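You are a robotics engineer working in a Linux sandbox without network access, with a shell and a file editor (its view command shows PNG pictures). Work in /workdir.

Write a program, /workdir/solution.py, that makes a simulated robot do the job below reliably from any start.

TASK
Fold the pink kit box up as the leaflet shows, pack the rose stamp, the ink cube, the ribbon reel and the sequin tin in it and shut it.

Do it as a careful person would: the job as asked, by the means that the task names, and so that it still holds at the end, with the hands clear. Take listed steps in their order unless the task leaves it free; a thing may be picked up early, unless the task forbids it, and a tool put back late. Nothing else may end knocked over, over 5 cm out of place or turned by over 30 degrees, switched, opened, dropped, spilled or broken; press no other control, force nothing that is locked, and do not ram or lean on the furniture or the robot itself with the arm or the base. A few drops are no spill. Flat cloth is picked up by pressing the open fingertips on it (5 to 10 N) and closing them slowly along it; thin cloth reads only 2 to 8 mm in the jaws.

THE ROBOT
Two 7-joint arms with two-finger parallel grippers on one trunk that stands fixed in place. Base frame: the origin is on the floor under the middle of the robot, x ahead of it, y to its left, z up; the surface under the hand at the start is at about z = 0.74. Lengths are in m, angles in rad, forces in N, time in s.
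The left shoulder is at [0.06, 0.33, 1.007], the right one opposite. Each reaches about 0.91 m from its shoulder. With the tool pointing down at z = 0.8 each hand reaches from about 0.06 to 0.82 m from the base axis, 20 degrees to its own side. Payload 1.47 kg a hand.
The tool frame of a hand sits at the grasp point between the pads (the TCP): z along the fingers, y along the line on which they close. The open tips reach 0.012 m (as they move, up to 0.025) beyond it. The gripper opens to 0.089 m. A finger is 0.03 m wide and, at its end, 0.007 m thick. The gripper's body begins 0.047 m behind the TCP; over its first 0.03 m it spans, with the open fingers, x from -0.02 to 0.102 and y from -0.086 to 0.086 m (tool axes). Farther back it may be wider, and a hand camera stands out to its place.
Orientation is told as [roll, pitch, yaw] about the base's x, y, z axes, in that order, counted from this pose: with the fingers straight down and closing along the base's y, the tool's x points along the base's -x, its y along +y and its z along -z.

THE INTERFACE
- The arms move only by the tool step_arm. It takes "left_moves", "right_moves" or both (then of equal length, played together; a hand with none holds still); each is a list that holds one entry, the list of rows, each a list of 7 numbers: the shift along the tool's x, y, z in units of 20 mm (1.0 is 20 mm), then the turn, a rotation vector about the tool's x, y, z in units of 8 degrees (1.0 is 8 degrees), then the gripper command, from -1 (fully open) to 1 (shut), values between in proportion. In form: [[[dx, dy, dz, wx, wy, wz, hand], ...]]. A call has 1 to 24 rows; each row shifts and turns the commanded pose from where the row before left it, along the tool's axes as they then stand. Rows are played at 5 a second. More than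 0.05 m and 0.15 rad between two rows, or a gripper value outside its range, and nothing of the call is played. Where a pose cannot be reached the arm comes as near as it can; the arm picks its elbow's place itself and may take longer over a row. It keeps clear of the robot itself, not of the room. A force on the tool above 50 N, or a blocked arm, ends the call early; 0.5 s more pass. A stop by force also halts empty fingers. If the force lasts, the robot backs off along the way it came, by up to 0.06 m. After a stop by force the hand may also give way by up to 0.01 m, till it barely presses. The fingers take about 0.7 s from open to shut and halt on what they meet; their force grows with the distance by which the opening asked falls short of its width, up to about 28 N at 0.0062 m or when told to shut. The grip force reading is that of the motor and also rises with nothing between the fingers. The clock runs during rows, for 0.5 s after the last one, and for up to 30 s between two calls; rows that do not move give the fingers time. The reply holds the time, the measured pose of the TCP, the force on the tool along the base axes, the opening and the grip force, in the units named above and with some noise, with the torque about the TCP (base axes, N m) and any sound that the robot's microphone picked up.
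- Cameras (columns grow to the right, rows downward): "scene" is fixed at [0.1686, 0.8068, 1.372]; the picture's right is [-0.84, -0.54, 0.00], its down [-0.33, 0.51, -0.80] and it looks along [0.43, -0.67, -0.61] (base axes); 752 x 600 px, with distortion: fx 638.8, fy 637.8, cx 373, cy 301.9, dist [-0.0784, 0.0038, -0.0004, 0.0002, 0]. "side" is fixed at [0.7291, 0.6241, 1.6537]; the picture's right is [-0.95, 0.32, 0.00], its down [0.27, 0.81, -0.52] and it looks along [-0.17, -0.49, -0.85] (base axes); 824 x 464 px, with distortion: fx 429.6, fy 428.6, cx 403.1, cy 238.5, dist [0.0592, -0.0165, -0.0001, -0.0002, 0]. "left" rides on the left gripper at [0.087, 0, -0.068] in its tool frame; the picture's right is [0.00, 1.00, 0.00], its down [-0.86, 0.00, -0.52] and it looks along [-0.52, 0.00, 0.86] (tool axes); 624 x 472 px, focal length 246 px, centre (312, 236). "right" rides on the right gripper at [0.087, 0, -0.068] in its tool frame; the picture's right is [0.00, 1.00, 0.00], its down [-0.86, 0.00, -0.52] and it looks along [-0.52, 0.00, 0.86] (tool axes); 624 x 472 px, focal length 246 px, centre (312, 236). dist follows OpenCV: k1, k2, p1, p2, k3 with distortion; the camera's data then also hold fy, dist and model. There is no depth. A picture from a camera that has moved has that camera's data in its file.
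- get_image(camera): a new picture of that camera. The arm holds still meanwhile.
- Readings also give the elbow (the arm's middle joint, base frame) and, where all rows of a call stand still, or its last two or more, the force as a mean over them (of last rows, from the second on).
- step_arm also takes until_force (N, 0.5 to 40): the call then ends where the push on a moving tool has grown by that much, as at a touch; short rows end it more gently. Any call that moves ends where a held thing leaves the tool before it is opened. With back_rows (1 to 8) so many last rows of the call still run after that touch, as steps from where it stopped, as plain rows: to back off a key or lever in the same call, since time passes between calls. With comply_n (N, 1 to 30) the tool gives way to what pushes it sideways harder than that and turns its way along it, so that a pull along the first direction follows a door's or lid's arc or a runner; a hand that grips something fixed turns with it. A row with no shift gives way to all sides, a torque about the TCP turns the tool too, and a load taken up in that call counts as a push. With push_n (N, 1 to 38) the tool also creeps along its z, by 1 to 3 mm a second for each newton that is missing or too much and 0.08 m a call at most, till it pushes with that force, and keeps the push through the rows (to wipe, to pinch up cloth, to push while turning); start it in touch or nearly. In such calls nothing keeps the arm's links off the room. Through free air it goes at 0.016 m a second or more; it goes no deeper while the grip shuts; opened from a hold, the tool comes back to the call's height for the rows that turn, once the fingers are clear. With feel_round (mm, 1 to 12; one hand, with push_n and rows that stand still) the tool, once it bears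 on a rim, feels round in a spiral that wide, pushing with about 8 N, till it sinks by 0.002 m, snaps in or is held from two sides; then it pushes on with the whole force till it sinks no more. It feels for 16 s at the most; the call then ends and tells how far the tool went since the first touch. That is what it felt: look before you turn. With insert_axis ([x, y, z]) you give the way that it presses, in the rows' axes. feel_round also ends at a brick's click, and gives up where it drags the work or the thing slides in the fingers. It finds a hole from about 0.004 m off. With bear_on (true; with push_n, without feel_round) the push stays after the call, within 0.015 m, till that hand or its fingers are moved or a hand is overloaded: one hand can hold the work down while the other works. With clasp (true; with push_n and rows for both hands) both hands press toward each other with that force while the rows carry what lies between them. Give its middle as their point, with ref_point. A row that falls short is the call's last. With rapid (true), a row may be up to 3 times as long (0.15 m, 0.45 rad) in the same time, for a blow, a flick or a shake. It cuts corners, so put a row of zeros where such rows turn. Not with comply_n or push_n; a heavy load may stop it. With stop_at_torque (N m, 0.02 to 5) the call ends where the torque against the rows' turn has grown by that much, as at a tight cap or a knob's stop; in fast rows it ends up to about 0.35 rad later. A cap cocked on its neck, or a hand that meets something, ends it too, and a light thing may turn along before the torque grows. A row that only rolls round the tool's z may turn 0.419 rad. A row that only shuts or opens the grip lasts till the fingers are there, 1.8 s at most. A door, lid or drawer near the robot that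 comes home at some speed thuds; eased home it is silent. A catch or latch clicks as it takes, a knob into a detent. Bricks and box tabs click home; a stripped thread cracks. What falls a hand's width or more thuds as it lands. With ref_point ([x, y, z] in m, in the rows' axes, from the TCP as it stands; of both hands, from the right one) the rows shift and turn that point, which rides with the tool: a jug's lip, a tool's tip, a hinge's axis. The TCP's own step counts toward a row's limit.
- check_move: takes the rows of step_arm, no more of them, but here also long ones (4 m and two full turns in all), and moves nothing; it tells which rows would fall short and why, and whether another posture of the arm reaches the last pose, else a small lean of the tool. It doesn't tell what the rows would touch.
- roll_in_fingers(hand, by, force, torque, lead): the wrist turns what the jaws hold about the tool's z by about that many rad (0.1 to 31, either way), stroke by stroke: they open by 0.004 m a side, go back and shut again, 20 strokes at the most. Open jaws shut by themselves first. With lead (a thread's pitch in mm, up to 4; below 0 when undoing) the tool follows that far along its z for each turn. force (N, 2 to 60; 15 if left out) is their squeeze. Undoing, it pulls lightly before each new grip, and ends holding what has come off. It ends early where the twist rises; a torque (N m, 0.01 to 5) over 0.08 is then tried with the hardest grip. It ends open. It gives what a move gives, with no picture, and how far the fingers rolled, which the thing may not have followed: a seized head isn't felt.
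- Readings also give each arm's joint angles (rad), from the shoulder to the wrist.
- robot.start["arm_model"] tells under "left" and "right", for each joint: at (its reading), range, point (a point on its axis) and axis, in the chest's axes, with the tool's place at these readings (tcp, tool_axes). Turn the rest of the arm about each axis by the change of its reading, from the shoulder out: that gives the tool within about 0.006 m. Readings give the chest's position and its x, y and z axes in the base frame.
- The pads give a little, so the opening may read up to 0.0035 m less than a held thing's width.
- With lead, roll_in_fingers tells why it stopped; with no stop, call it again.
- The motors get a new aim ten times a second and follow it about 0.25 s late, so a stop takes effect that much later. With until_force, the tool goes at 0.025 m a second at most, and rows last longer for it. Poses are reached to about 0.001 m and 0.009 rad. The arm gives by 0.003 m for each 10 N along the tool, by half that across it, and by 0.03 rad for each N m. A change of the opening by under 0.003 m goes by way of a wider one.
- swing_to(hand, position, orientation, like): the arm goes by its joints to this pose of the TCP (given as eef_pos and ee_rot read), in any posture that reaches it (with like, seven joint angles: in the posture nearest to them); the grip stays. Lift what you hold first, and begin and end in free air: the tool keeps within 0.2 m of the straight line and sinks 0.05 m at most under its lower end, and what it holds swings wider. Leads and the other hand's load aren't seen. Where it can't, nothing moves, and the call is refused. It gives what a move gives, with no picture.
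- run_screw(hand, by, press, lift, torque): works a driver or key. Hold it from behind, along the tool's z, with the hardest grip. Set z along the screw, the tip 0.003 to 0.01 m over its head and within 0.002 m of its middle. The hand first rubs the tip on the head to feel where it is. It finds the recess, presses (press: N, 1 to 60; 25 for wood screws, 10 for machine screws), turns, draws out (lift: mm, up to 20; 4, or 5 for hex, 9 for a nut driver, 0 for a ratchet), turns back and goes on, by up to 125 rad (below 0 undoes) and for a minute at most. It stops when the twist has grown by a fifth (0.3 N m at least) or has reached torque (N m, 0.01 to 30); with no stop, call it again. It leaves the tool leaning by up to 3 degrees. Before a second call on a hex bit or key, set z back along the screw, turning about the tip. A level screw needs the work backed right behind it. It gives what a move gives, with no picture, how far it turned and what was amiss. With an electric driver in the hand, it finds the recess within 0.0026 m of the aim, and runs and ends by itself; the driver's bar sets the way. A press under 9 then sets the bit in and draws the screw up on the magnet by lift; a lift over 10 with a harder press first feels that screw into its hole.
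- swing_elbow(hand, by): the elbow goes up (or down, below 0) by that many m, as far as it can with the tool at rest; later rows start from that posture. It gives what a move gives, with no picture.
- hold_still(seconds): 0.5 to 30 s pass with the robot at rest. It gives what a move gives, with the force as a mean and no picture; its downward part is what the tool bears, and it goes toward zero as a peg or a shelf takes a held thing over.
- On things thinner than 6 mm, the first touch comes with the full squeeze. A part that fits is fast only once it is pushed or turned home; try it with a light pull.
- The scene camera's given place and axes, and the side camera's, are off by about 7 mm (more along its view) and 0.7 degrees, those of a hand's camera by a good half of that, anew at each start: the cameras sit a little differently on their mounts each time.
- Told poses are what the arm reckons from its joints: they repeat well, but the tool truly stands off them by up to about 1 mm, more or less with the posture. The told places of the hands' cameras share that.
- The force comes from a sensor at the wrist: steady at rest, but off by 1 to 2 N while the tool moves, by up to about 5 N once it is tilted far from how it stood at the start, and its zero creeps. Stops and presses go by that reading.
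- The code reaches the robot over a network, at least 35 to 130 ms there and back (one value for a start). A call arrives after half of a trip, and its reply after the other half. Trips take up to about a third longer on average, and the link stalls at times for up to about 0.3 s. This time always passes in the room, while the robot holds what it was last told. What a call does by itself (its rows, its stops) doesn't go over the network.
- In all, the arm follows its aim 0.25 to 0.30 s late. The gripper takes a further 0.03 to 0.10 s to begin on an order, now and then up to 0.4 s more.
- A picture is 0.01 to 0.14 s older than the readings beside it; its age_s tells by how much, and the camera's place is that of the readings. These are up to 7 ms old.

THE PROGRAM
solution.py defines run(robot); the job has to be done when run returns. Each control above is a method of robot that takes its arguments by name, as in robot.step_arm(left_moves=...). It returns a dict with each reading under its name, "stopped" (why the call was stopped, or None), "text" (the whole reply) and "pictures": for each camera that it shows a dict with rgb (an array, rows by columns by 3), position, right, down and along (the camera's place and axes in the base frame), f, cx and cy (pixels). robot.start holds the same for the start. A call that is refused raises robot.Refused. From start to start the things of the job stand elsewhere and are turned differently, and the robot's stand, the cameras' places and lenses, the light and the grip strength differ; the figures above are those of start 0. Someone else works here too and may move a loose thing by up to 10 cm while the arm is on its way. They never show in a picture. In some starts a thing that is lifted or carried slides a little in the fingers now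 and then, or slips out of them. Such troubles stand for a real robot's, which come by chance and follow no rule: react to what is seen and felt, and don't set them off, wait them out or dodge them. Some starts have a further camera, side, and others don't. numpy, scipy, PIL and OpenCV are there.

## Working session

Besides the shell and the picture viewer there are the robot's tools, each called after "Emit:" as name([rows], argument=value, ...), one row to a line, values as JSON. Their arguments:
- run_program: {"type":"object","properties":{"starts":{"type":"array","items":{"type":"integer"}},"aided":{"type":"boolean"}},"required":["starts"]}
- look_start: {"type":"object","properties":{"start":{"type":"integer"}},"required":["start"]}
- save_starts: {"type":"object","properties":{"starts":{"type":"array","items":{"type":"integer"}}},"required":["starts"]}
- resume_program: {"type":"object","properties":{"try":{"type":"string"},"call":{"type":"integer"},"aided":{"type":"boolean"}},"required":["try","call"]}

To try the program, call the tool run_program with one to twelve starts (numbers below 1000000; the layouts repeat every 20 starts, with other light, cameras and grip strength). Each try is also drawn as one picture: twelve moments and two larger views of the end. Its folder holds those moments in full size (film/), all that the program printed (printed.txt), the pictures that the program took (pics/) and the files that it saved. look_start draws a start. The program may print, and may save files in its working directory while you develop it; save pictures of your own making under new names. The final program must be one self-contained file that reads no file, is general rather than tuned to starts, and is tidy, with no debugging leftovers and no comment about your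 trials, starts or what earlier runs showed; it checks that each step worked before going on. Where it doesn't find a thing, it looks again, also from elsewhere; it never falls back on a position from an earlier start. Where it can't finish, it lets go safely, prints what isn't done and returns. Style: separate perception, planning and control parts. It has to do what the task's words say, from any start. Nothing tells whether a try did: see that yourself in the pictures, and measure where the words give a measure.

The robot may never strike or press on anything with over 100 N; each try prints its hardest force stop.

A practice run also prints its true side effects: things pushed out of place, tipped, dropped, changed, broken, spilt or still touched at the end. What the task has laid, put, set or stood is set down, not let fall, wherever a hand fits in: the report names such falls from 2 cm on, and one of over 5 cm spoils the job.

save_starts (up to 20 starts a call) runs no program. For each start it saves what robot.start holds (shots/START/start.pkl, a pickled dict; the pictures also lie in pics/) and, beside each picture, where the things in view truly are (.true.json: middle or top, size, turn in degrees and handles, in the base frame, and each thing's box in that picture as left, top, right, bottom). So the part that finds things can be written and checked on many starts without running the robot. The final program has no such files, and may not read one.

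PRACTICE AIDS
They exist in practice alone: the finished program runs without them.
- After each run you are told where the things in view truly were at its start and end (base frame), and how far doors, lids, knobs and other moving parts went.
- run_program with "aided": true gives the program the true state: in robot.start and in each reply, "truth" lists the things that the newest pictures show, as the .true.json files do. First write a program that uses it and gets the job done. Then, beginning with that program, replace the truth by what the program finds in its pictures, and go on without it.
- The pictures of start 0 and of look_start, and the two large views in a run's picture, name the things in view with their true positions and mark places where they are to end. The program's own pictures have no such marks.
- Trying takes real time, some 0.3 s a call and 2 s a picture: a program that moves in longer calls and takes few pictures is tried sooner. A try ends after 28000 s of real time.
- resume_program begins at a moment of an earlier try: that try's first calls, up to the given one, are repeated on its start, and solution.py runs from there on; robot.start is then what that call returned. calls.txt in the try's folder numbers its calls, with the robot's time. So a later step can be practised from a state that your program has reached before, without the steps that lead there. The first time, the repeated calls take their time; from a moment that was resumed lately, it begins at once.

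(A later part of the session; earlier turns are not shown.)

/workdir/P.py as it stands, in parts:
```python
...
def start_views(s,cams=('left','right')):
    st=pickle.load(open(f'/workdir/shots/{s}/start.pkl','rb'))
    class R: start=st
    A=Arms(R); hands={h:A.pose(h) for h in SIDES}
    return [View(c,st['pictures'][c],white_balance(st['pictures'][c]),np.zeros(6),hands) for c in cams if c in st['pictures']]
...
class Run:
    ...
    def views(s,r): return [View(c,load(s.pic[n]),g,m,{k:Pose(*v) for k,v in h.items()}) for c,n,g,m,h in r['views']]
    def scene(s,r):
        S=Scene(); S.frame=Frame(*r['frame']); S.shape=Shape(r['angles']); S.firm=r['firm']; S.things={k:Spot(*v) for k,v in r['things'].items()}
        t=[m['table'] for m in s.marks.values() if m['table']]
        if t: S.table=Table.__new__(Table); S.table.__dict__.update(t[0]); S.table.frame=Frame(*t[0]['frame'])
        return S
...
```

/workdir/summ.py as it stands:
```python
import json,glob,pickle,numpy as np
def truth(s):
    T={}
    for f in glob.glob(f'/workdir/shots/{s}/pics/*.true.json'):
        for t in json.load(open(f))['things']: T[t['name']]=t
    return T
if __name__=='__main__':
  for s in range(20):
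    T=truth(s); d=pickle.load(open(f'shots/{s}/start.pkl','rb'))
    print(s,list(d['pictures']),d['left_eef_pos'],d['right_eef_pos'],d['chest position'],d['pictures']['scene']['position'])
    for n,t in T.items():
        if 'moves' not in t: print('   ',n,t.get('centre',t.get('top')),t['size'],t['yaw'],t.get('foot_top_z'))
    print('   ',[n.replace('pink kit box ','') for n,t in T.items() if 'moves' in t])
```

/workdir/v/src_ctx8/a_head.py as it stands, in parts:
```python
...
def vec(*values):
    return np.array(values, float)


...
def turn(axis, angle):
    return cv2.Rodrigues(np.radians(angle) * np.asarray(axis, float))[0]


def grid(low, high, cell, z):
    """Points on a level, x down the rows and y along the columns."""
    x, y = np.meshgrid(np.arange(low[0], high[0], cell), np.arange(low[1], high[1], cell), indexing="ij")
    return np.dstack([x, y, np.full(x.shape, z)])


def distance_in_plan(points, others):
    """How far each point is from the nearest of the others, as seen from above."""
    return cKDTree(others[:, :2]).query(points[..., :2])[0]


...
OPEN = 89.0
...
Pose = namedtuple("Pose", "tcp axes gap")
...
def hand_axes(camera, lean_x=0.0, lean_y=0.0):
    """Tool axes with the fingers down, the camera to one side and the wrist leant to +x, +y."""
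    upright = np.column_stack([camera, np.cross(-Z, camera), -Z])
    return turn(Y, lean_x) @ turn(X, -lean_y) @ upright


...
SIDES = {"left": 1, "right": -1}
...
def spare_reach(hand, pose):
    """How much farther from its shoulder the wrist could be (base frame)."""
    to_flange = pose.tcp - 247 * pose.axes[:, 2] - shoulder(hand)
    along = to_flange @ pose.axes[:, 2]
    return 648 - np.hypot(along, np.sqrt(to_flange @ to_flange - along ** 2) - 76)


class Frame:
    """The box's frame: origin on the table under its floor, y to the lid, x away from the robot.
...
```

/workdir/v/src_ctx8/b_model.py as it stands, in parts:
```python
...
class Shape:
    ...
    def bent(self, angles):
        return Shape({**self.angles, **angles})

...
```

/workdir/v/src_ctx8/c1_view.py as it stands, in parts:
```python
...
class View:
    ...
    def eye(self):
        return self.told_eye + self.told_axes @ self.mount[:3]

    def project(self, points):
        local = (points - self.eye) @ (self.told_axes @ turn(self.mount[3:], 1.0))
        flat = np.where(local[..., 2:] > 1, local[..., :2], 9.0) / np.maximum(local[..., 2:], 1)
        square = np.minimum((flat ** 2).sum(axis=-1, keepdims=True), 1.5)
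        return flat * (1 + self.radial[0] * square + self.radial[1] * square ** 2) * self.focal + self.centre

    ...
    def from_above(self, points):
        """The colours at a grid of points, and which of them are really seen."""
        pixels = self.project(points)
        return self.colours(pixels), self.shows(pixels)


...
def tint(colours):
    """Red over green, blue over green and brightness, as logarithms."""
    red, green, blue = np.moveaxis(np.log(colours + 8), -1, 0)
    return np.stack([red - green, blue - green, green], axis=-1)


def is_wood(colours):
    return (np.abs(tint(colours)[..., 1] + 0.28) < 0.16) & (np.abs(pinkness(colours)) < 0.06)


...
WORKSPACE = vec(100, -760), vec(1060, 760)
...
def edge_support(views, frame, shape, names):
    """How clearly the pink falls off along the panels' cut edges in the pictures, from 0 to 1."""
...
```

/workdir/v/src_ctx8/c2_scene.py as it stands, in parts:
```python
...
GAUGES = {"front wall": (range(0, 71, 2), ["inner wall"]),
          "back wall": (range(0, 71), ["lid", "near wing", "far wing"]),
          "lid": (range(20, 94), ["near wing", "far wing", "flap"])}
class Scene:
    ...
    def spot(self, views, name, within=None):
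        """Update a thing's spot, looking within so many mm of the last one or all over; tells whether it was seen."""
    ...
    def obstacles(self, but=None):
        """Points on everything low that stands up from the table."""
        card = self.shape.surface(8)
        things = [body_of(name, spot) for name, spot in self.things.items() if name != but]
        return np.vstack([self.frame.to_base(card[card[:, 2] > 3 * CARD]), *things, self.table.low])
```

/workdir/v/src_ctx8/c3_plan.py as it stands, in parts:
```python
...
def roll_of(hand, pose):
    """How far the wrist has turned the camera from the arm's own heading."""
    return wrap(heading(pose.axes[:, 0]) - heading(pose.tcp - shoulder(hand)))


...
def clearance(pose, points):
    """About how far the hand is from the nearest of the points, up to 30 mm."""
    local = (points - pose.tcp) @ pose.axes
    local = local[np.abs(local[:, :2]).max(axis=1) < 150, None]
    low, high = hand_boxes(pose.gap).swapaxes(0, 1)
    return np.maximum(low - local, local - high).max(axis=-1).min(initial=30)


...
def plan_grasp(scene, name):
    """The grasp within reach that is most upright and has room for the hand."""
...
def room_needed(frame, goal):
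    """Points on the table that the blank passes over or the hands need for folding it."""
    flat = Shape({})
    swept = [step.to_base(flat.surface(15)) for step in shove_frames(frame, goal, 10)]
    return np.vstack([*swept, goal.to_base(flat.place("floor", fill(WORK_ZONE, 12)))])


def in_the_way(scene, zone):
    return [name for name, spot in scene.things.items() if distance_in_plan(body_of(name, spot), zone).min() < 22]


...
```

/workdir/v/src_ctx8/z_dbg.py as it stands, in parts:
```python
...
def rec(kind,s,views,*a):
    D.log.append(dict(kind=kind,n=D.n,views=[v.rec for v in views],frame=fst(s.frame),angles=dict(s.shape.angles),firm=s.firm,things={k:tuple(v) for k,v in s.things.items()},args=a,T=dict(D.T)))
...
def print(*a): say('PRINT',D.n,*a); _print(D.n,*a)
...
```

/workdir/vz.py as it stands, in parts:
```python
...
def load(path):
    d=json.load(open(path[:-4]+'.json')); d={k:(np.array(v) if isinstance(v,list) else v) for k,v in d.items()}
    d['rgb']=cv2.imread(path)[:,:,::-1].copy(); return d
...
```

Emit:
run_program(starts=[68], aided=true)

```text
start 68: the program ran to its end; ended at 56 s after 27 calls; force stops 0; side effects: none; picture: runs/058_start68/film.png
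truly, at the start (base frame, m): pink kit box middle [0.475, -0.056, 0.741], turned -7.0 degrees; rose stamp middle [0.708, -0.248, 0.751], turned 102.0 degrees; pink kit box inside top [0.476, -0.055, 0.743], turned -7.0 degrees; ink cube middle [0.623, 0.3, 0.75], turned -83.0 degrees; ribbon reel middle [0.424, -0.424, 0.75], turned -178.0 degrees; sequin tin middle [0.642, 0.032, 0.751], turned 64.0 degrees; pink kit box left back ear middle [0.381, 0.071, 0.741], turned to 0.0 degrees (shut 90.0, open 0.0); pink kit box left lid wing middle [0.405, 0.182, 0.741], turned to 0.0 degrees (shut 90.0, open 0.0); pink kit box inner wall middle [0.454, -0.227, 0.741], turned to 0.0 degrees (shut 90.0, open 0.0); pink kit box wall top middle [0.458, -0.199, 0.741], turned to -0.0 degrees (shut 90.0, open 0.0); pink kit box left front ear middle [0.353, -0.157, 0.741], turned to -0.0 degrees (shut 90.0, open 0.0); pink kit box back wall middle [0.49, 0.058, 0.741], turned to -0.0 degrees (shut 90.0, open 0.0); pink kit box front wall middle [0.461, -0.17, 0.741], turned to -0.0 degrees (shut 90.0, open 0.0); pink kit box lid middle [0.503, 0.166, 0.741], turned to 0.0 degrees (shut 90.0, open 0.0); pink kit box left side middle [0.367, -0.043, 0.741], turned to 0.0 degrees (shut 90.0, open 0.0); pink kit box right front ear middle [0.57, -0.184, 0.741], turned to -0.0 degrees (shut 90.0, open 0.0)
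truly, at the end (base frame, m): pink kit box middle [0.475, -0.056, 0.741], turned -7.0 degrees; rose stamp middle [0.708, -0.248, 0.751], turned 102.0 degrees; pink kit box inside top [0.476, -0.055, 0.743], turned -7.0 degrees; ink cube middle [0.623, 0.3, 0.75], turned -83.0 degrees; ribbon reel middle [0.424, -0.424, 0.75], turned -178.0 degrees; sequin tin middle [0.642, 0.032, 0.751], turned 64.0 degrees; pink kit box left front ear middle [0.353, -0.157, 0.741], turned to -0.0 degrees (shut 90.0, open 0.0); pink kit box left side middle [0.367, -0.043, 0.741], turned to 0.0 degrees (shut 90.0, open 0.0); pink kit box front wall middle [0.461, -0.17, 0.741], turned to -0.0 degrees (shut 90.0, open 0.0); pink kit box wall top middle [0.458, -0.199, 0.741], turned to -0.0 degrees (shut 90.0, open 0.0); pink kit box inner wall middle [0.454, -0.227, 0.741], turned to 0.0 degrees (shut 90.0, open 0.0); pink kit box right front ear middle [0.57, -0.184, 0.741], turned to -0.0 degrees (shut 90.0, open 0.0); pink kit box left back ear middle [0.381, 0.071, 0.741], turned to 0.0 degrees (shut 90.0, open 0.0); pink kit box right side middle [0.584, -0.07, 0.741], turned to 0.0 degrees (shut 90.0, open 0.0); pink kit box back wall middle [0.49, 0.058, 0.741], turned to -0.0 degrees (shut 90.0, open 0.0); pink kit box right back ear middle [0.598, 0.044, 0.741], turned to 0.0 degrees (shut 90.0, open 0.0)
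truly, parts that move: pink kit box left back ear turns from 90 (shut) to 0 (open) degrees: 0 at the start, 0 to 0 on the way, 0 at the end; pink kit box left lid wing turns from 90 (shut) to 0 (open) degrees: 0 at the start, 0 to 0 on the way, 0 at the end; pink kit box inner wall turns from 90 (shut) to 0 (open) degrees: 0 at the start, 0 to 0 on the way, 0 at the end; pink kit box wall top turns from 90 (shut) to 0 (open) degrees: -0 at the start, -0 to -0 on the way, -0 at the end; pink kit box left front ear turns from 90 (shut) to 0 (open) degrees: -0 at the start, -0 to -0 on the way, -0 at the end; pink kit box back wall turns from 90 (shut) to 0 (open) degrees: -0 at the start, -0 to -0 on the way, -0 at the end; pink kit box front wall turns from 90 (shut) to 0 (open) degrees: -0 at the start, -0 to -0 on the way, -0 at the end; pink kit box lid turns from 90 (shut) to 0 (open) degrees: 0 at the start, 0 to 0 on the way, 0 at the end
 a turn about the tool's z of: [4.712, -3.84]"]
 elbow 0.1 t33 390.1,-320.2,982.4 el -31.0,-323.1,1290.0 q -0.04,-0.49,0.06,2.46,0.03,1.18,-0.53 ['right hand out of reach, approached as far as the arm can: row 1']
rest t36 390.1,-320.2,982.4 el -31.0,-323.1,1290.0 q -0.04,-0.49,0.06,2.46,0.03,1.18,-0.53 ["right joints allow a turn about the tool's z of: [4.712, -3.84]"]
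bob t38 390.0,-319.8,982.4 el -30.9,-323.9,1289.9 q -0.04,-0.49,0.06,2.46,0.03,1.18,-0.52 ["right joints allow a turn about the tool's z of: [4.712, -3.84]"]
0 t40 390.1,-320.4,982.0 el -30.8,-306.0,1288.8 q -0.17,-0.50,0.17,2.46,0.09,1.18,-0.05 ["right joints allow a turn about the tool's z of: [4.189, -4.363]"]
front t42 400.5,-160.4,872.6 el 52.9,-305.0,1304.1 q -0.03,-0.18,0.49,2.51,0.12,0.79,0.37 ["right joints allow a turn about the tool's z of: [3.316, -3.491]"]
 elbow 0.1 t43 400.5,-160.3,872.6 el 52.9,-305.0,1304.1 q -0.03,-0.18,0.49,2.51,0.12,0.79,0.37 ['right hand out of reach, approached as far as the arm can: row 1']
15 t44 400.5,-206.5,872.8 el 34.1,-315.8,1303.1 q -0.02,-0.26,0.25,2.62,0.47,0.77,-0.12 ["right joints allow a turn about the tool's z of: [3.665, -3.142]"]
 elbow 0.1 t45 400.9,-206.2,872.3 el 34.7,-316.1,1302.9 q -0.02,-0.26,0.26,2.62,0.47,0.77,-0.11 ['right hand out of reach, approached as far as the arm can: row 1']
30 t46 400.1,-211.8,870.0 el 46.9,-325.1,1304.1 q -0.00,-0.22,0.09,2.63,0.76,0.84,-0.47 ["right joints allow a turn about the tool's z of: [3.491, -2.618]"]
 elbow 0.1 t47 400.2,-212.0,869.9 el 46.9,-325.1,1304.1 q -0.00,-0.22,0.09,2.63,0.76,0.84,-0.47 ['right hand out of reach, approached as far as the arm can: row 1']
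45 t49 400.4,-215.7,866.2 el 77.0,-333.0,1303.9 q -0.03,-0.12,-0.04,2.61,0.97,1.01,-0.78 ["right joints allow a turn about the tool's z of: [3.84, -2.269]"]
 elbow 0.1 t50 400.3,-215.8,866.2 el 77.0,-333.0,1303.9 q -0.03,-0.12,-0.04,2.61,0.97,1.01,-0.78 ['right hand out of reach, approached as far as the arm can: row 1']
in t53 400.0,-116.1,866.2 el 82.9,-320.0,1304.1 q 0.13,-0.10,0.12,2.60,1.19,0.84,-0.68 ["right joints allow a turn about the tool's z of: [3.665, -2.269]"]
 elbow -0.005 t54 400.1,-116.3,866.3 el 82.9,-320.0,1304.1 q 0.13,-0.10,0.12,2.60,1.19,0.84,-0.68 []
 elbow -0.005 t55 400.1,-116.3,866.2 el 82.9,-320.0,1304.1 q 0.13,-0.10,0.12,2.60,1.19,0.84,-0.68 []
 elbow 0.1 t56 400.1,-116.3,866.3 el 82.9,-320.0,1304.1 q 0.13,-0.10,0.12,2.60,1.19,0.84,-0.68 ['right hand out of reach, approached as far as the arm can: row 1']
```

```bash
cd /workdir && cut -c1-125 runs/058_start68/printed.txt | head -12
```

```text
start t0 387.8,-253.0,1081.7 el 50.1,-500.2,1251.0 q 1.31,-0.73,-0.72,2.14,-0.46,1.59,-2.42 []
 elbow 0.3 t1 387.9,-253.1,1081.2 el -6.9,-407.0,1286.0 q 0.68,-0.52,-0.34,2.16,-0.17,1.47,-2.73 ['right hand out of reach, a
swing t7 390.3,-320.3,982.1 el -32.0,-326.8,1290.0 q -0.01,-0.49,0.03,2.46,0.02,1.17,1.58 []
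 elbow 0.1 t8 390.3,-320.2,982.1 el -32.0,-326.8,1290.0 q -0.01,-0.49,0.03,2.46,0.02,1.17,1.58 ['right hand out of reach, app
150 t11 390.5,-320.1,982.2 el -30.8,-301.1,1289.0 q -0.20,-0.50,0.20,2.46,0.10,1.18,2.56 ["right joints allow a turn about th
-150 t24 390.2,-320.2,982.2 el -8.9,-465.1,1263.1 q 0.87,-0.66,-0.69,2.44,-0.42,1.27,-2.20 ["right joints allow a turn about 
 elbow 0.1 t25 390.0,-319.9,982.1 el -27.9,-377.0,1286.8 q 0.35,-0.51,-0.28,2.45,-0.14,1.19,-2.46 ['right hand out of reach, 
-90 t28 389.9,-319.8,982.3 el -30.1,-350.3,1290.0 q 0.15,-0.49,-0.11,2.46,-0.05,1.18,-1.49 ["right joints allow a turn about 
 elbow 0.1 t29 389.9,-319.9,982.4 el -30.1,-350.3,1290.0 q 0.15,-0.49,-0.11,2.46,-0.06,1.18,-1.49 ['right hand out of reach, 
-30 t32 390.1,-320.3,982.4 el -31.0,-323.1,1290.0 q -0.04,-0.49,0.06,2.46,0.03,1.18,-0.52 ["right joints allow a turn about t
 elbow 0.1 t33 390.1,-320.2,982.4 el -31.0,-323.1,1290.0 q -0.04,-0.49,0.06,2.46,0.03,1.18,-0.53 ['right hand out of reach, a
rest t36 390.1,-320.2,982.4 el -31.0,-323.1,1290.0 q -0.04,-0.49,0.06,2.46,0.03,1.18,-0.53 ["right joints allow a turn about 
```

```bash
cd /workdir && cat > v/a.py <<'E'
from P import *
i=cv2.imread('runs/057_start77/film.png'); print(i.shape)
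h=i.shape[0]; cv2.imwrite('v/a.png',i[int(h*0.58):])
E
./py v/a.py; ls shots/17/pics
```

```text
(1000, 1280, 3)
000_left.json
000_left.png
000_left.true.json
000_right.json
000_right.png
000_right.true.json
000_scene.json
000_scene.png
000_scene.true.json
000_side.json
000_side.png
000_side.true.json
```

View /workdir/v/a.png

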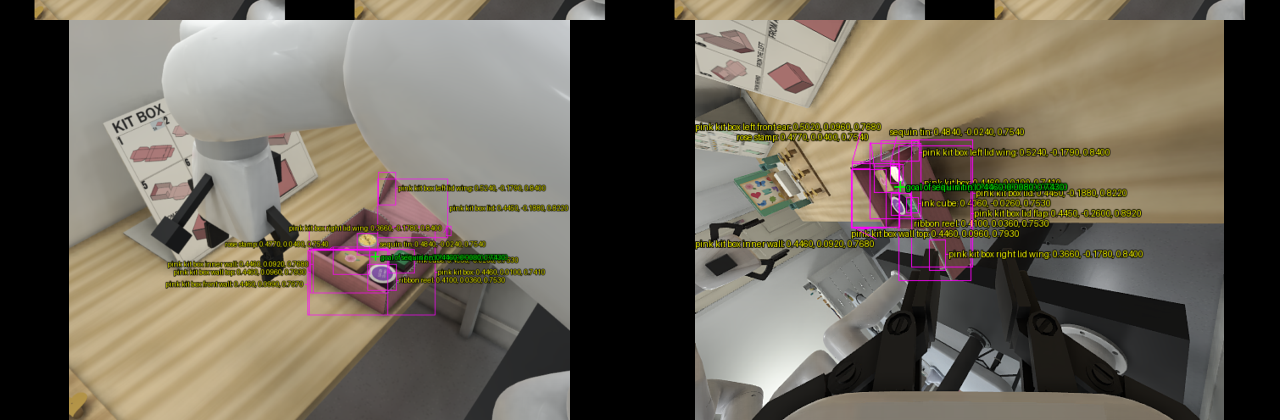

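```bash
cd /workdir && cat > v/fk.py <<'E'
from P import *
M=pickle.load(open('/workdir/shots/17/start.pkl','rb'))['arm_model']
def fk(q,h='right'):
    m=M[h]; R,t=np.eye(3),vec(0,0,1007); P=[];A=[]
    for qi,at,ax,p in zip(q,m['at'],m['axis'],1000*np.array(m['point'])):
        P.append(R@p+t); A.append(R@ax); B=turn(ax,np.degrees(qi-at)); R,t=R@B,t+R@(p-B@p)
    return np.array(P),np.array(A),R@(1000*np.array(m['tcp']))+t,R@np.array(m['tool_axes']).T
if __name__=='__main__':
  for q in ([1.0,-0.8,-1.2,2.4,-0.2,1.0,0.6],[1.5,-0.9,-1.1,2.2,-0.8,1.5,-1.9],[-0.8,0.4,0.7,2.3,0.8,0.8,-0.7],[-0.01,-0.49,0.03,2.46,0.02,1.17,1.58]):
    P,A,t,R=fk(q); corner=P[4]+A[4]*((P[3]-P[4])@A[4])
    print('elbow',P[3],'ax4',A[3],'corner',corner,'wrist',P[4],'ax6',A[5],'j7',P[6],'tcp',t)
E
cp v/fk.py v/a.py; ./py v/a.py; grep -h -B2 -A1 "leant" runs/047_start49/log.txt | cut -c1-160 | head; grep -l leant runs/*/printed.txt runs/*/log.txt
```

```text
elbow [  -5.21 -522.13 1224.76] ax4 [0.05 0.74 0.67] corner [  27.12 -570.35 1276.13] wrist [ 338.   -485.24 1160.3 ] ax6 [-0.04  0.85  0.52] j7 [ 426.64 -437.65 1089.2 ] tcp [ 447.43 -359.3   963.23]
elbow [  91.49 -547.46 1207.76] ax4 [-0.41  0.58  0.7 ] corner [ 129.46 -586.45 1262.96] wrist [ 392.31 -368.53 1236.05] ax6 [-0.64  0.77 -0.02] j7 [ 451.68 -322.29 1138.51] tcp [ 453.11 -325.78  988.75]
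elbow [ 189.45 -414.83 1261.22] ax4 [0.14 0.96 0.25] corner [ 254.35 -433.86 1299.1 ] wrist [ 435.83 -384.54 1012.85] ax6 [0.69 0.49 0.53] j7 [ 492.36 -352.71  908.12] tcp [ 495.43 -245.43  803.62]
elbow [ -31.58 -327.54 1290.18] ax4 [-0.02  1.   -0.01] corner [  -1.46 -325.99 1361.59] wrist [ 314.06 -322.67 1228.41] ax6 [-0.01  1.    0.  ] j7 [ 390.17 -321.67 1131.53] tcp [ 390.33 -321.07  981.73]
 245 search/look_around l 1.8,332.9,229.0 g88.4 F0.1,0.2,0.2 r 0.6,-308.3,229.8 g88.7 F-0.4,-0.2,-0.1  
 246 search/look_around l 2.0,332.6,228.7 g88.4 F0.2,-0.1,0.4 r 0.2,-306.5,228.6 g88.7 F-0.2,-0.5,0.2  
  [246] the right forearm leant on something, up to 69 N
  [246] stopped in row 11 (right hand): the arm was blocked (forearm on something outside); the commanded pose is now the measured one
runs/002_start0/printed.txt
runs/047_start49/log.txt
runs/057_start77/log.txt
```

```bash
cd /workdir && cat > v/a.py <<'E'
import sys; sys.path.insert(0,'/workdir/v')
from fk import *
for r in ('057_start77','057_start69','057_start68','057_start63','057_start70','057_start73'):
    R=Run(r); t=R.marks[1]['table']['tall']; e=R.marks[1]['table']['frame'][0][0]
    w=t[(t[:,0]>e+30)&(t[:,0]<e+300)&(t[:,1]<-400)]; print(r,np.percentile(w[:,1],[50,75,90,100]))
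ims=[]
for s in (8,6,3):
    st=pickle.load(open(f'shots/{s}/start.pkl','rb')); import fk as F; F.M=st['arm_model']
    for v in start_views(s,('scene',)):
        im=cv2.resize(u8(v.rgb),None,fx=2,fy=2)
        for h in SIDES:
            P,A,t,R=fk(st[h+'_joint angles'],h)
            for j,a in ((3,3),(4,5)):
                for d in (-150,-100,-50,0,50,100,150):
                    p=v.project((P[j]+d*A[a])[None])[0]*2; cv2.circle(im,tuple(map(int,p)),4,(0,0,255) if d<0 else (255,0,0) if d else (0,160,0),-1)
        ims.append(cv2.resize(im[:800,600:],None,fx=.66,fy=.66))
cv2.imwrite('v/a.png',np.hstack(ims))
E
./py v/a.py
```

```text
057_start77 [-648. -648. -648. -648.]
057_start69 [-760. -740. -548. -548.]
057_start68 [-760. -760. -760. -760.]
057_start63 [-648. -648. -648. -648.]
057_start70 [-648. -648. -648. -648.]
057_start73 [-760. -760. -760. -760.]
```

View /workdir/v/a.png

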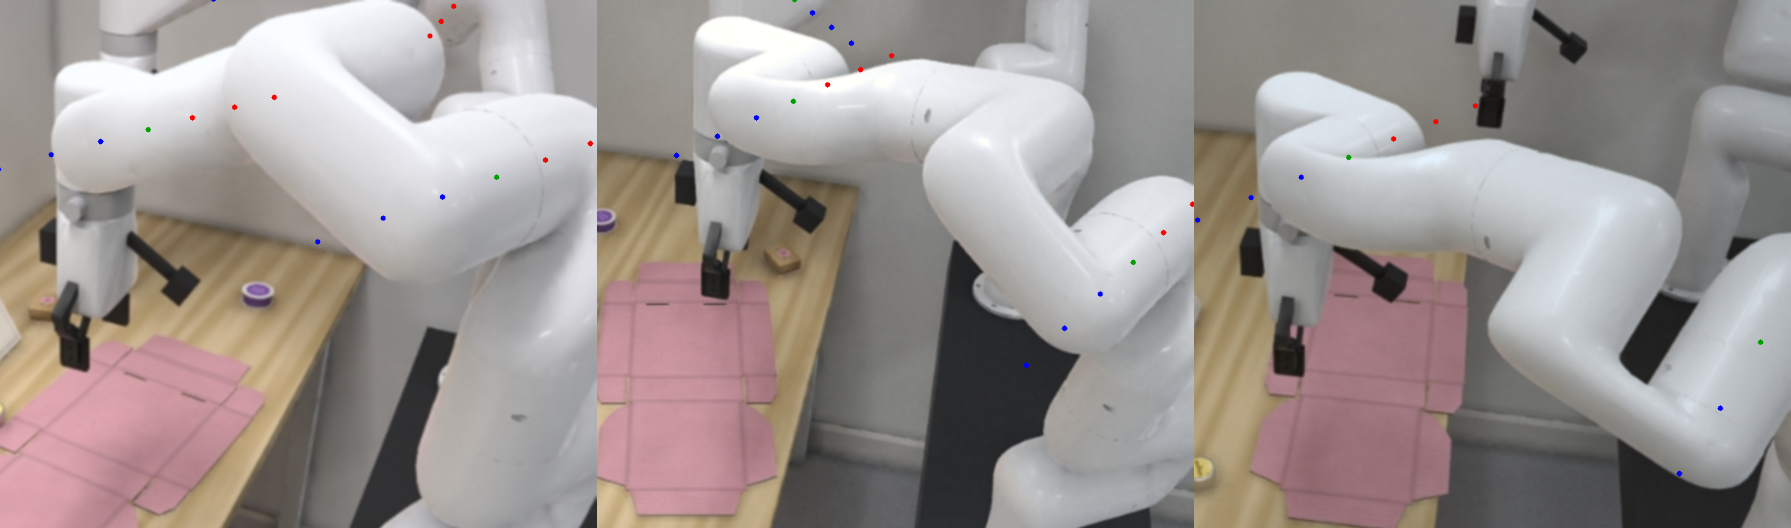

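```bash
cd /workdir && cat > v/a.py <<'E'
from P import *
ims=[]
for r in sorted(glob.glob('runs/057*')+glob.glob('runs/047*')):
    R=Run(r.split('/')[-1]); rec=[x for x in R.log if x['kind']=='spot'][0]; V=R.views(rec); h=rec['frame'][0][2]
    pts=grid(*WORKSPACE,4.0,h); seen=[v.from_above(pts) for v in V]
    n=sum(s for _,s in seen); w=sum(is_wood(c)&s for c,s in seen)
    t=np.nanmin([np.where(s,tint(c)[...,1],np.nan) for c,s in seen]+[np.ones(n.shape)],axis=0)
    e=R.marks[1]['table']['frame'][0][0]; rows=(pts[:,0,0]>e+30)&(pts[:,0,0]<e+250)
    tm=np.nanmedian([np.where(s,tint(c)[...,1],np.nan) for c,s in seen],axis=0)
    print(r[-2:],(100*np.nanmedian(tm[rows],axis=0)[:90:5]).round().astype(int),(100*np.median(t[rows],axis=0)[:90:15]).round().astype(int))
    ims.append(np.dstack([255*(w>0),255*w/np.maximum(n,1),np.clip(-t*600,0,255)]).astype(np.uint8)[::-1,::-1])
cv2.imwrite('v/a.png',np.vstack([np.hstack(ims[i:i+4]) for i in range(0,12,4)]))
E
./py v/a.py 2>&1 | grep -v -i warn
```

```text
  tm=np.nanmedian([np.where(s,tint(c)[...,1],np.nan) for c,s in seen],axis=0)
40 [ -4  -4  -5  -5  -5  -5  -5  -6  -6  -6  -5 -25 -26 -26 -27 -27 -27 -26] [ -5  -5  -6  -6 -27 -28]
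43 [ -5  -5  -6  -6  -6  -6 -25 -26 -27 -27 -28 -27 -27 -26 -25 -25 -26 -26] [ -6  -6 -26 -28 -28 -26]
49 [ -5  -5  -6  -6  -6  -6  -6  -6  -6  -6  -6 -25 -26 -27 -27 -27 -27 -26] [ -6  -6  -7  -7 -27 -28]
50 [ -5  -5  -5  -5  -6  -5 -26 -27 -27 -27 -28 -27 -27 -27 -27 -25 -24 -24] [ -5  -6 -26 -28 -28 -26]
57 [ -5  -5  -5  -5  -5  -5 -24 -26 -27 -27 -27 -27 -27 -27 -26 -25 -23 -25] [ -5  -6 -24 -27 -27 -28]
59 [ -6  -6  -6  -6  -7  -7  -7  -7 -13 -27 -27 -28 -28 -27 -27 -27 -27 -26] [ -6  -7  -8 -27 -29 -28]
63 [ -3  -3  -3  -4  -4  -4 -24 -26 -27 -27 -28 -27 -27 -25 -24 -24 -26 -25] [ -4  -4 -25 -28 -28 -26]
68 [ -5  -5  -5  -5  -5  -5 -25 -26 -27 -27 -27 -27 -26 -26 -26 -25 -24 -24] [ -6  -6 -26 -28 -28 -26]
69 [ -5  -5  -5  -6  -6  -6  -6  -6  -6  -6  -6 -25 -26 -27 -27 -28 -27 -27] [ -5  -6  -7  -7 -27 -28]
70 [ -4  -4  -4  -4  -4  -4 -25 -26 -27 -27 -27 -27 -27 -27 -27 -24 -24 -24] [ -4  -5 -25 -27 -27 -26]
73 [ -4  -4  -4  -4  -4  -5  -5  -5  -9 -26 -26 -27 -27 -27 -26 -26 -26 -24] [ -4  -5  -5 -26 -28 -27]
77 [ -4  -5  -5  -5  -5  -5 -24 -26 -26 -27 -27 -27 -27 -27 -26 -25 -24 -25] [ -5  -6 -25 -28 -28 -28]
```

View /workdir/v/a.png

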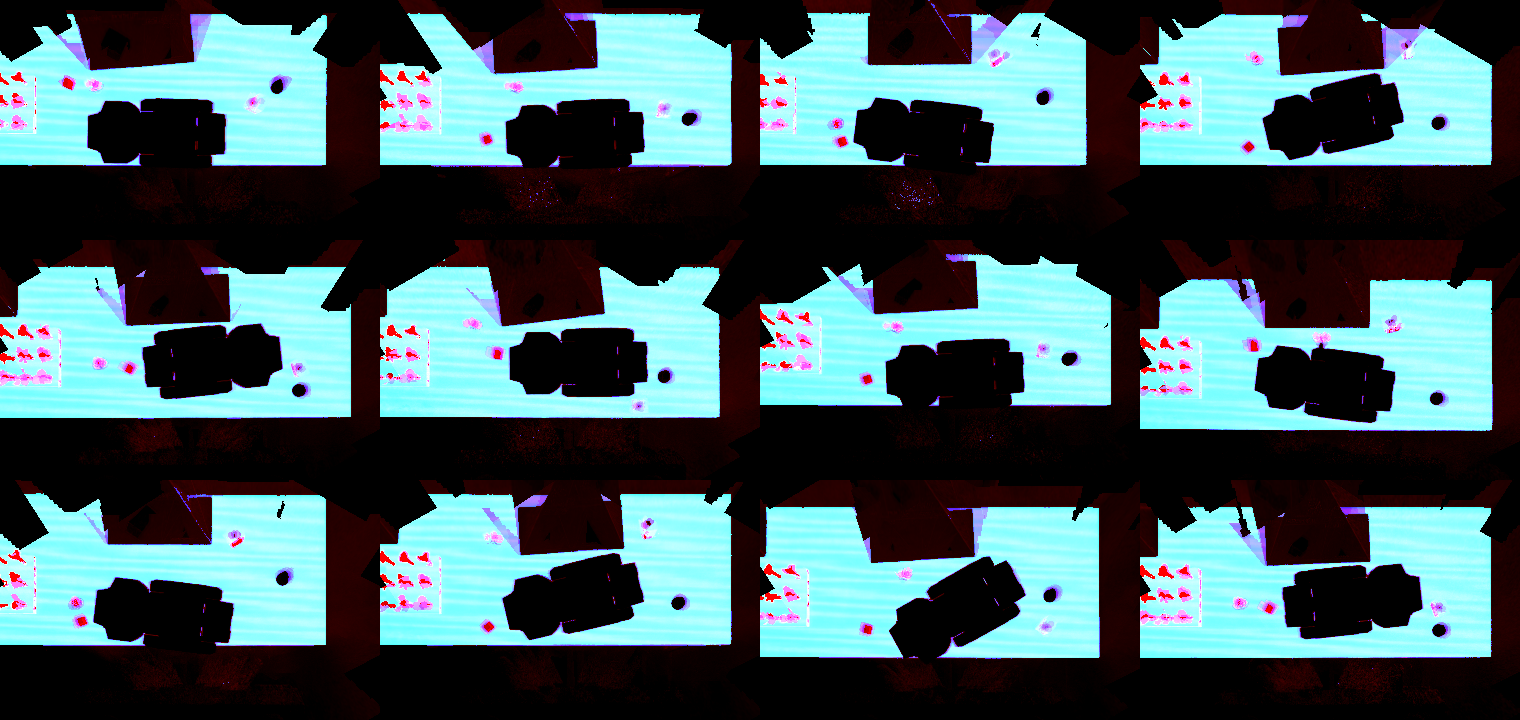

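```bash
cd /workdir && cat > v/a.py <<'E'
from P import *
R=Run('057_start68'); r=R.at(35); S=R.scene(r); goal=Frame(*R.marks[1]['goal']); zone=room_needed(S.frame,goal)
print(goal.origin,in_the_way(S,zone))
g=plan_grasp(S,'sequin tin'); print(g.hand,g.pose,roll_of(g.hand,g.pose))
points = np.vstack([S.obstacles(but=g.name), S.table.tall]); places=S.table.roomy
ok=(distance_in_plan(places, zone) > 35 + 41 * 0.7) & (distance_in_plan(places, points) > 60); places=places[ok]; print(len(places))
for p in places[np.argsort(np.linalg.norm(places - g.spot.place, axis=1))][::60]:
    pose=g.at(g.spot._replace(place=p),OPEN); up=Pose(p+15*X,hand_axes(X),OPEN); print(p,'%.0f %.0f %.0f %.0f'%(roll_of(g.hand,pose),spare_reach(g.hand,pose),spare_reach(g.hand,up),clearance(pose,points)))
for run in ('057_start63','057_start77','057_start70'):
    R=Run(run); r=[x for x in R.log if x['kind']=='measure' and x['args'][0]=='far wing'][0]; V=R.views(r); S=R.scene(r)
    for v in V: print(run,(100*np.array([edge_support([v],S.frame,S.shape.bent({'far wing':a}),['far wing']) for a in range(70,121,2)])).astype(int))
E
./py v/a.py; cat v/fitv.py
```

```text
[392.65 -60.31 738.64] ['sequin tin']
left Pose(tcp=array([638.91,  29.43, 769.77]), axes=array([[-0.85, -0.5 ,  0.15],
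       [-0.49,  0.87,  0.09],
       [-0.17,  0.  , -0.98]]), gap=np.float64(41.0)) -122.56130212731301
2633
[ 788.   -232.    738.64] -112 -179 -208 1
[556.   360.   738.64] -153 268 212 14
[644.   384.   738.64] -155 179 122 20
[612.   392.   738.64] -156 210 153 16
[ 596.   -336.    738.64] -99 -125 -141 30
[612.   408.   738.64] -158 209 151 22
[564.   408.   738.64] -159 257 199 30
[ 828.   -312.    738.64] -110 -262 -289 16
[692.   424.   738.64] -158 128 70 30
[ 556.   -360.    738.64] -95 -122 -135 30
[716.   432.   738.64] -159 103 45 30
[692.   440.   738.64] -160 125 67 30
[ 500.   -360.    738.64] -92 -94 -103 30
[708.   448.   738.64] -160 108 50 30
[732.   448.   738.64] -160 85 27 30
[ 724.   -392.    738.64] -102 -248 -267 30
[516.   448.   738.64] -164 297 238 30
[428.   416.   738.64] -163 390 331 30
[580.   472.   738.64] -165 229 170 17
[612.   480.   738.64] -165 196 137 22
[756.   472.   738.64] -161 57 -1 30
[772.   472.   738.64] -161 41 -17 30
[420.   440.   738.64] -167 392 332 30
[ 524.   -424.    738.64] -91 -161 -170 30
[ 532.   -432.    738.64] -92 -172 -181 30
[ 804.   -424.    738.64] -104 -324 -346 30
[ 588.   -456.    738.64] -94 -221 -232 30
[ 748.   -456.    738.64] -101 -313 -331 30
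[ 700.   -472.    738.64] -98 -296 -312 30
[ 708.   -480.    738.64] -98 -307 -323 30
[ 764.   -480.    738.64] -101 -341 -359 30
[ 732.   -496.    738.64] -99 -334 -351 30
[ 660.   -512.    738.64] -95 -307 -319 30
[ 676.   -520.    738.64] -96 -322 -335 30
[ 748.   -520.    738.64] -99 -363 -379 29
[ 692.   -536.    738.64] -96 -344 -357 21
[ 532.   -536.    738.64] -88 -265 -270 30
[ 588.   -552.    738.64] -91 -304 -312 30
[ 404.   -512.    738.64] -82 -193 -192 19
[ 676.   -568.    738.64] -94 -362 -374 1
[ 404.   -528.    738.64] -82 -208 -206 27
[ 532.   -576.    738.64] -87 -301 -305 30
[404.   616.   738.64] 170 322 264 30
[436.   648.   738.64] 170 277 219 30
057_start63 [ 1  1  1  1  1  1  1  2  2  2  3 18  9  0  0  0  4  2  0 15 20 20 19 19 19 19]
057_start63 [ 0  1  1  1  1  2  2  3  4  5 14 10  3  1  1  1  1  0  1  1  0  1  0  0  0  0]
057_start77 [0 1 1 1 3 2 2 2 3 6 1 0 0 0 0 0 0 0 0 1 1 1 1 1 1 1]
057_start77 [ 0  0  0  0  0  1  1  1  1  2  6  6 10  0  4  0  5  2  6 23 24 23 23 23 23 23]
057_start70 [ 3  3  3  3  3  3  3  3  3  4 10 35  8  6  0  0  1  1  0  6  8  8  8  8  8  8]
057_start70 [ 0  0  0  0  1  1  2  2  2  9 15 15  5  2  2  1  1  1  1  1  1  1  1  0  0  0]
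from P import *
def show(R,r,name='v/a.png',frame=None):
    V=R.views(r); S=R.scene(r); f,q=fit_box(V,frame or S.frame,S.shape,S.firm); ims=[]
    for v in V:
        im=u8(v.rgb)
        for names,highest in (([n for n in PANELS if n not in S.firm],2*CARD),(["floor",*S.firm],np.inf)):
            p,px,nr,oc=visible_edges(v,f,S.shape,names,6)
            for a in px[~oc&(p[:,2]<highest)]: cv2.circle(im,tuple(int(round(x)) for x in a),2,(255,0,0),-1)
        p,fo,nr,n=match_outline(v,f,S.shape,S.firm,4)
        for a in fo: cv2.circle(im,tuple(int(round(x)) for x in a),1,(0,255,0),-1)
        print(len(fo),n); ims.append(im)
    cv2.imwrite(name,np.vstack([np.hstack(ims[i:i+2]) for i in range(0,len(ims),2)])); print(q)
if __name__=='__main__':
    R=Run(sys.argv[1]); show(R,R.at(int(sys.argv[2]),'track'))
```

```bash
cd /workdir && for r in 63 69 77; do ./lg 057_start$r 2 6 | grep -E "E=|S=|STEP" | cut -c1-130; done | head -70
```

```text
STEP 2 fold the far side up call 43 t 97
 58 get_under r 68.9,-11.0,34.2 g88.7/0 F-0.2,-0.3,0.2 b491,-83,-1 RS=14
 60 get_under r 78.3,-62.5,23.5 g88.7/0 F2.7,-0.1,-1.6 b491,-82,-1 RS=35
 61 fold r 29.1,-61.2,27.0 g46.4/3 F3.3,-0.5,11.3 b491,-83,-1 RS=140 RFE=-9 RBE=-9
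 63 fold r 49.2,-62.7,63.8 g45.2/0 F-0.6,-0.3,-0.1 b491,-82,-1 RS=86
STEP 3 fold the near side up call 66 t 156
 82 fold r -82.0,-64.5,17.8 g88.7/0 F-8.1,-1.9,-1.8 b493,-82,0 LS=26
 83 fold r -24.2,-62.1,26.0 g47.1/6 F-8.6,-3.1,16.1 b494,-82,0 LS=144 LFE=-19 LBE=-19
 85 fold r -51.6,-62.7,63.9 g46.4/0 F-0.4,-0.3,0.0  LS=90 LFE=-22 LBE=-22
STEP 4 fold the far back ear in call 88 t 210
 103 fold_ear l 76.3,57.6,9.8 g20.3/0 F-0.3,-0.1,0.0  RS=88 RBE=159
 104 fold_ear l 73.8,123.0,9.6 g59.7/0 F-0.0,-0.1,0.2  RS=86 RBE=84
STEP 5 fold the near back ear in call 107 t 239
 112 fold_ear l -76.8,58.9,9.4 g20.3/0 F0.5,-0.0,0.1  LS=87 LBE=159
 113 fold_ear l -74.1,123.9,9.4 g59.7/0 F0.3,0.1,0.0  LBE=84
STEP 6 fold the near front ear in call 116 t 254
STEP 2 fold the far side up call 60 t 133
 75 get_under r 75.3,-13.4,35.8 g89.0/0 F8.5,-1.9,0.8 b490,-12,-1 RS=39
 76 get_under r 99.2,-62.3,3.7 g88.9/0 F0.3,0.0,0.5  RS=14
 77 get_under r 78.0,-62.5,23.4 g88.9/1 F3.3,-0.3,-2.3  RS=35
 78 fold r 28.3,-61.4,27.8 g45.8/3 F4.6,-1.2,10.6  RS=140 RFE=-11 RBE=-11
 80 fold r 49.3,-62.8,64.6 g44.4/0 F0.7,0.2,0.1  RS=86
STEP 3 fold the near side up call 83 t 192
 98 fold r -81.6,-63.1,21.7 g88.9/2 F-6.8,-1.0,-2.2 b493,-12,0 LS=27
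 99 fold r -22.9,-60.3,27.6 g45.8/3 F-3.5,-0.6,11.7 b495,-11,1 LS=142 LFE=-14 LBE=-14
 101 fold r -51.3,-61.7,66.4 g47.3/0 F0.5,-0.1,-0.2 b496,-11,1 LS=86 LFE=-10 LBE=-10
STEP 4 fold the far back ear in call 104 t 246
 119 fold_ear l 76.8,58.5,9.8 g20.3/1 F-0.4,-0.4,0.2  RBE=158
 120 fold_ear l 73.8,125.0,10.0 g59.5/0 F0.0,0.2,0.1  RBE=83
STEP 5 fold the near back ear in call 123 t 275
 128 fold_ear l -77.3,59.1,10.1 g20.6/0 F0.3,-0.2,-0.3  LBE=158
 129 fold_ear l -74.0,124.7,9.8 g59.5/0 F-0.0,-0.1,0.0  LBE=84
STEP 6 fold the near front ear in call 132 t 290
STEP 2 fold the far side up call 63 t 140
 78 get_under l 69.7,-10.9,33.4 g88.9/0 F0.3,-0.6,-0.2 b439,12,-180 LS=12
 80 get_under l 77.8,-62.0,23.8 g88.9/0 F4.7,0.9,-2.4  LS=37
 81 fold l 28.6,-61.3,27.3 g46.3/4 F4.4,-1.9,12.0  LS=142 LFE=-13 LBE=-13
 83 fold l 48.7,-62.8,64.6 g44.7/0 F-0.3,0.1,-0.9  LS=87
STEP 3 fold the near side up call 86 t 200
 100 fold l -81.2,-63.2,19.8 g88.9/2 F-6.5,-0.9,-2.6 b441,12,179 RS=27
 101 fold l -23.6,-60.9,26.5 g46.0/5 F-5.7,-2.5,13.2 b443,11,179 RS=143 RFE=-17 RBE=-17
 103 fold l -51.3,-62.7,64.7 g46.8/0 F0.4,0.2,-0.6  RS=88 RFE=-13 RBE=-13
STEP 4 fold the far back ear in call 106 t 253
 121 fold_ear r 77.5,58.6,10.0 g20.3/1 F0.2,-0.4,0.3  LBE=160
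 122 fold_ear r 75.0,123.9,10.4 g60.3/0 F-0.0,-0.3,0.2  LBE=85
STEP 5 fold the near back ear in call 125 t 284
 130 fold_ear r -76.3,58.6,10.1 g20.3/0 F0.6,-0.3,0.2  RBE=159
 131 fold_ear r -73.3,124.5,9.8 g60.1/0 F0.2,-0.6,0.0  RBE=84
STEP 6 fold the near front ear in call 134 t 299
```

```bash
cd /workdir; diff -rq src v/src_ctx8 && echo same; for r in 63 69 70 73 77; do echo -n "$r: "; ./lg 057_start$r 3 8 | grep -o -E "(LS|RS)=1[0-9]+|[LR][FB]E=-[0-9]+" | tr '\n' ' '; echo; done; cat ed.py; grep -n "is_at\|fit_box" src/*.py | cut -c1-140
```

```text
same
63: LS=144 LFE=-19 LBE=-19 LFE=-22 LBE=-22 
69: LS=142 LFE=-14 LBE=-14 LFE=-10 LBE=-10 
70: LS=143 LFE=-16 LBE=-16 LFE=-13 LBE=-13 
73: LS=143 LFE=-17 LBE=-17 LFE=-13 LBE=-13 
77: RS=143 RFE=-17 RBE=-17 RFE=-13 RBE=-13 
def sub(path, old, new):
    path='/workdir/src/'+path; s=open(path).read(); assert s.count(old)==1,(path,old[:60],s.count(old)); open(path,'w').write(s.replace(old,new))
def cut(path, a, b, new):
    "replace from the start of a up to (not including) b"
    path='/workdir/src/'+path; s=open(path).read(); assert s.count(a)==1,(path,a,s.count(a)); i=s.index(a); j=s.index(b,i+1) if b else len(s); open(path,'w').write(s[:i]+new+s[j:])
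src/c1_view.py:155:def fit_box(views, frame, shape, firm=(), mounts=()):
src/c2_scene.py:140:        frame, share = fit_box(views, start or self.frame, self.shape, self.firm)
src/c3_plan.py:178:def is_at(frame, goal):
src/e_job.py:128:        frame, _ = fit_box(views, search_box(views, scene.shape, TABLE_HEIGHT), scene.shape)
src/e_job.py:134:        scene.frame, share = fit_box(views, frame, scene.shape, mounts=[self.eyes.mounts[hand] for hand in SIDES])
src/e_job.py:152:            elif is_at(scene.frame, self.goal):
src/e_job.py:164:        if is_at(self.scene.frame, before):
src/e_job.py:197:            if is_at(self.scene.frame, before):
src/z_dbg.py:44:_fit=fit_box
src/z_dbg.py:45:def fit_box(*a,**k):
```

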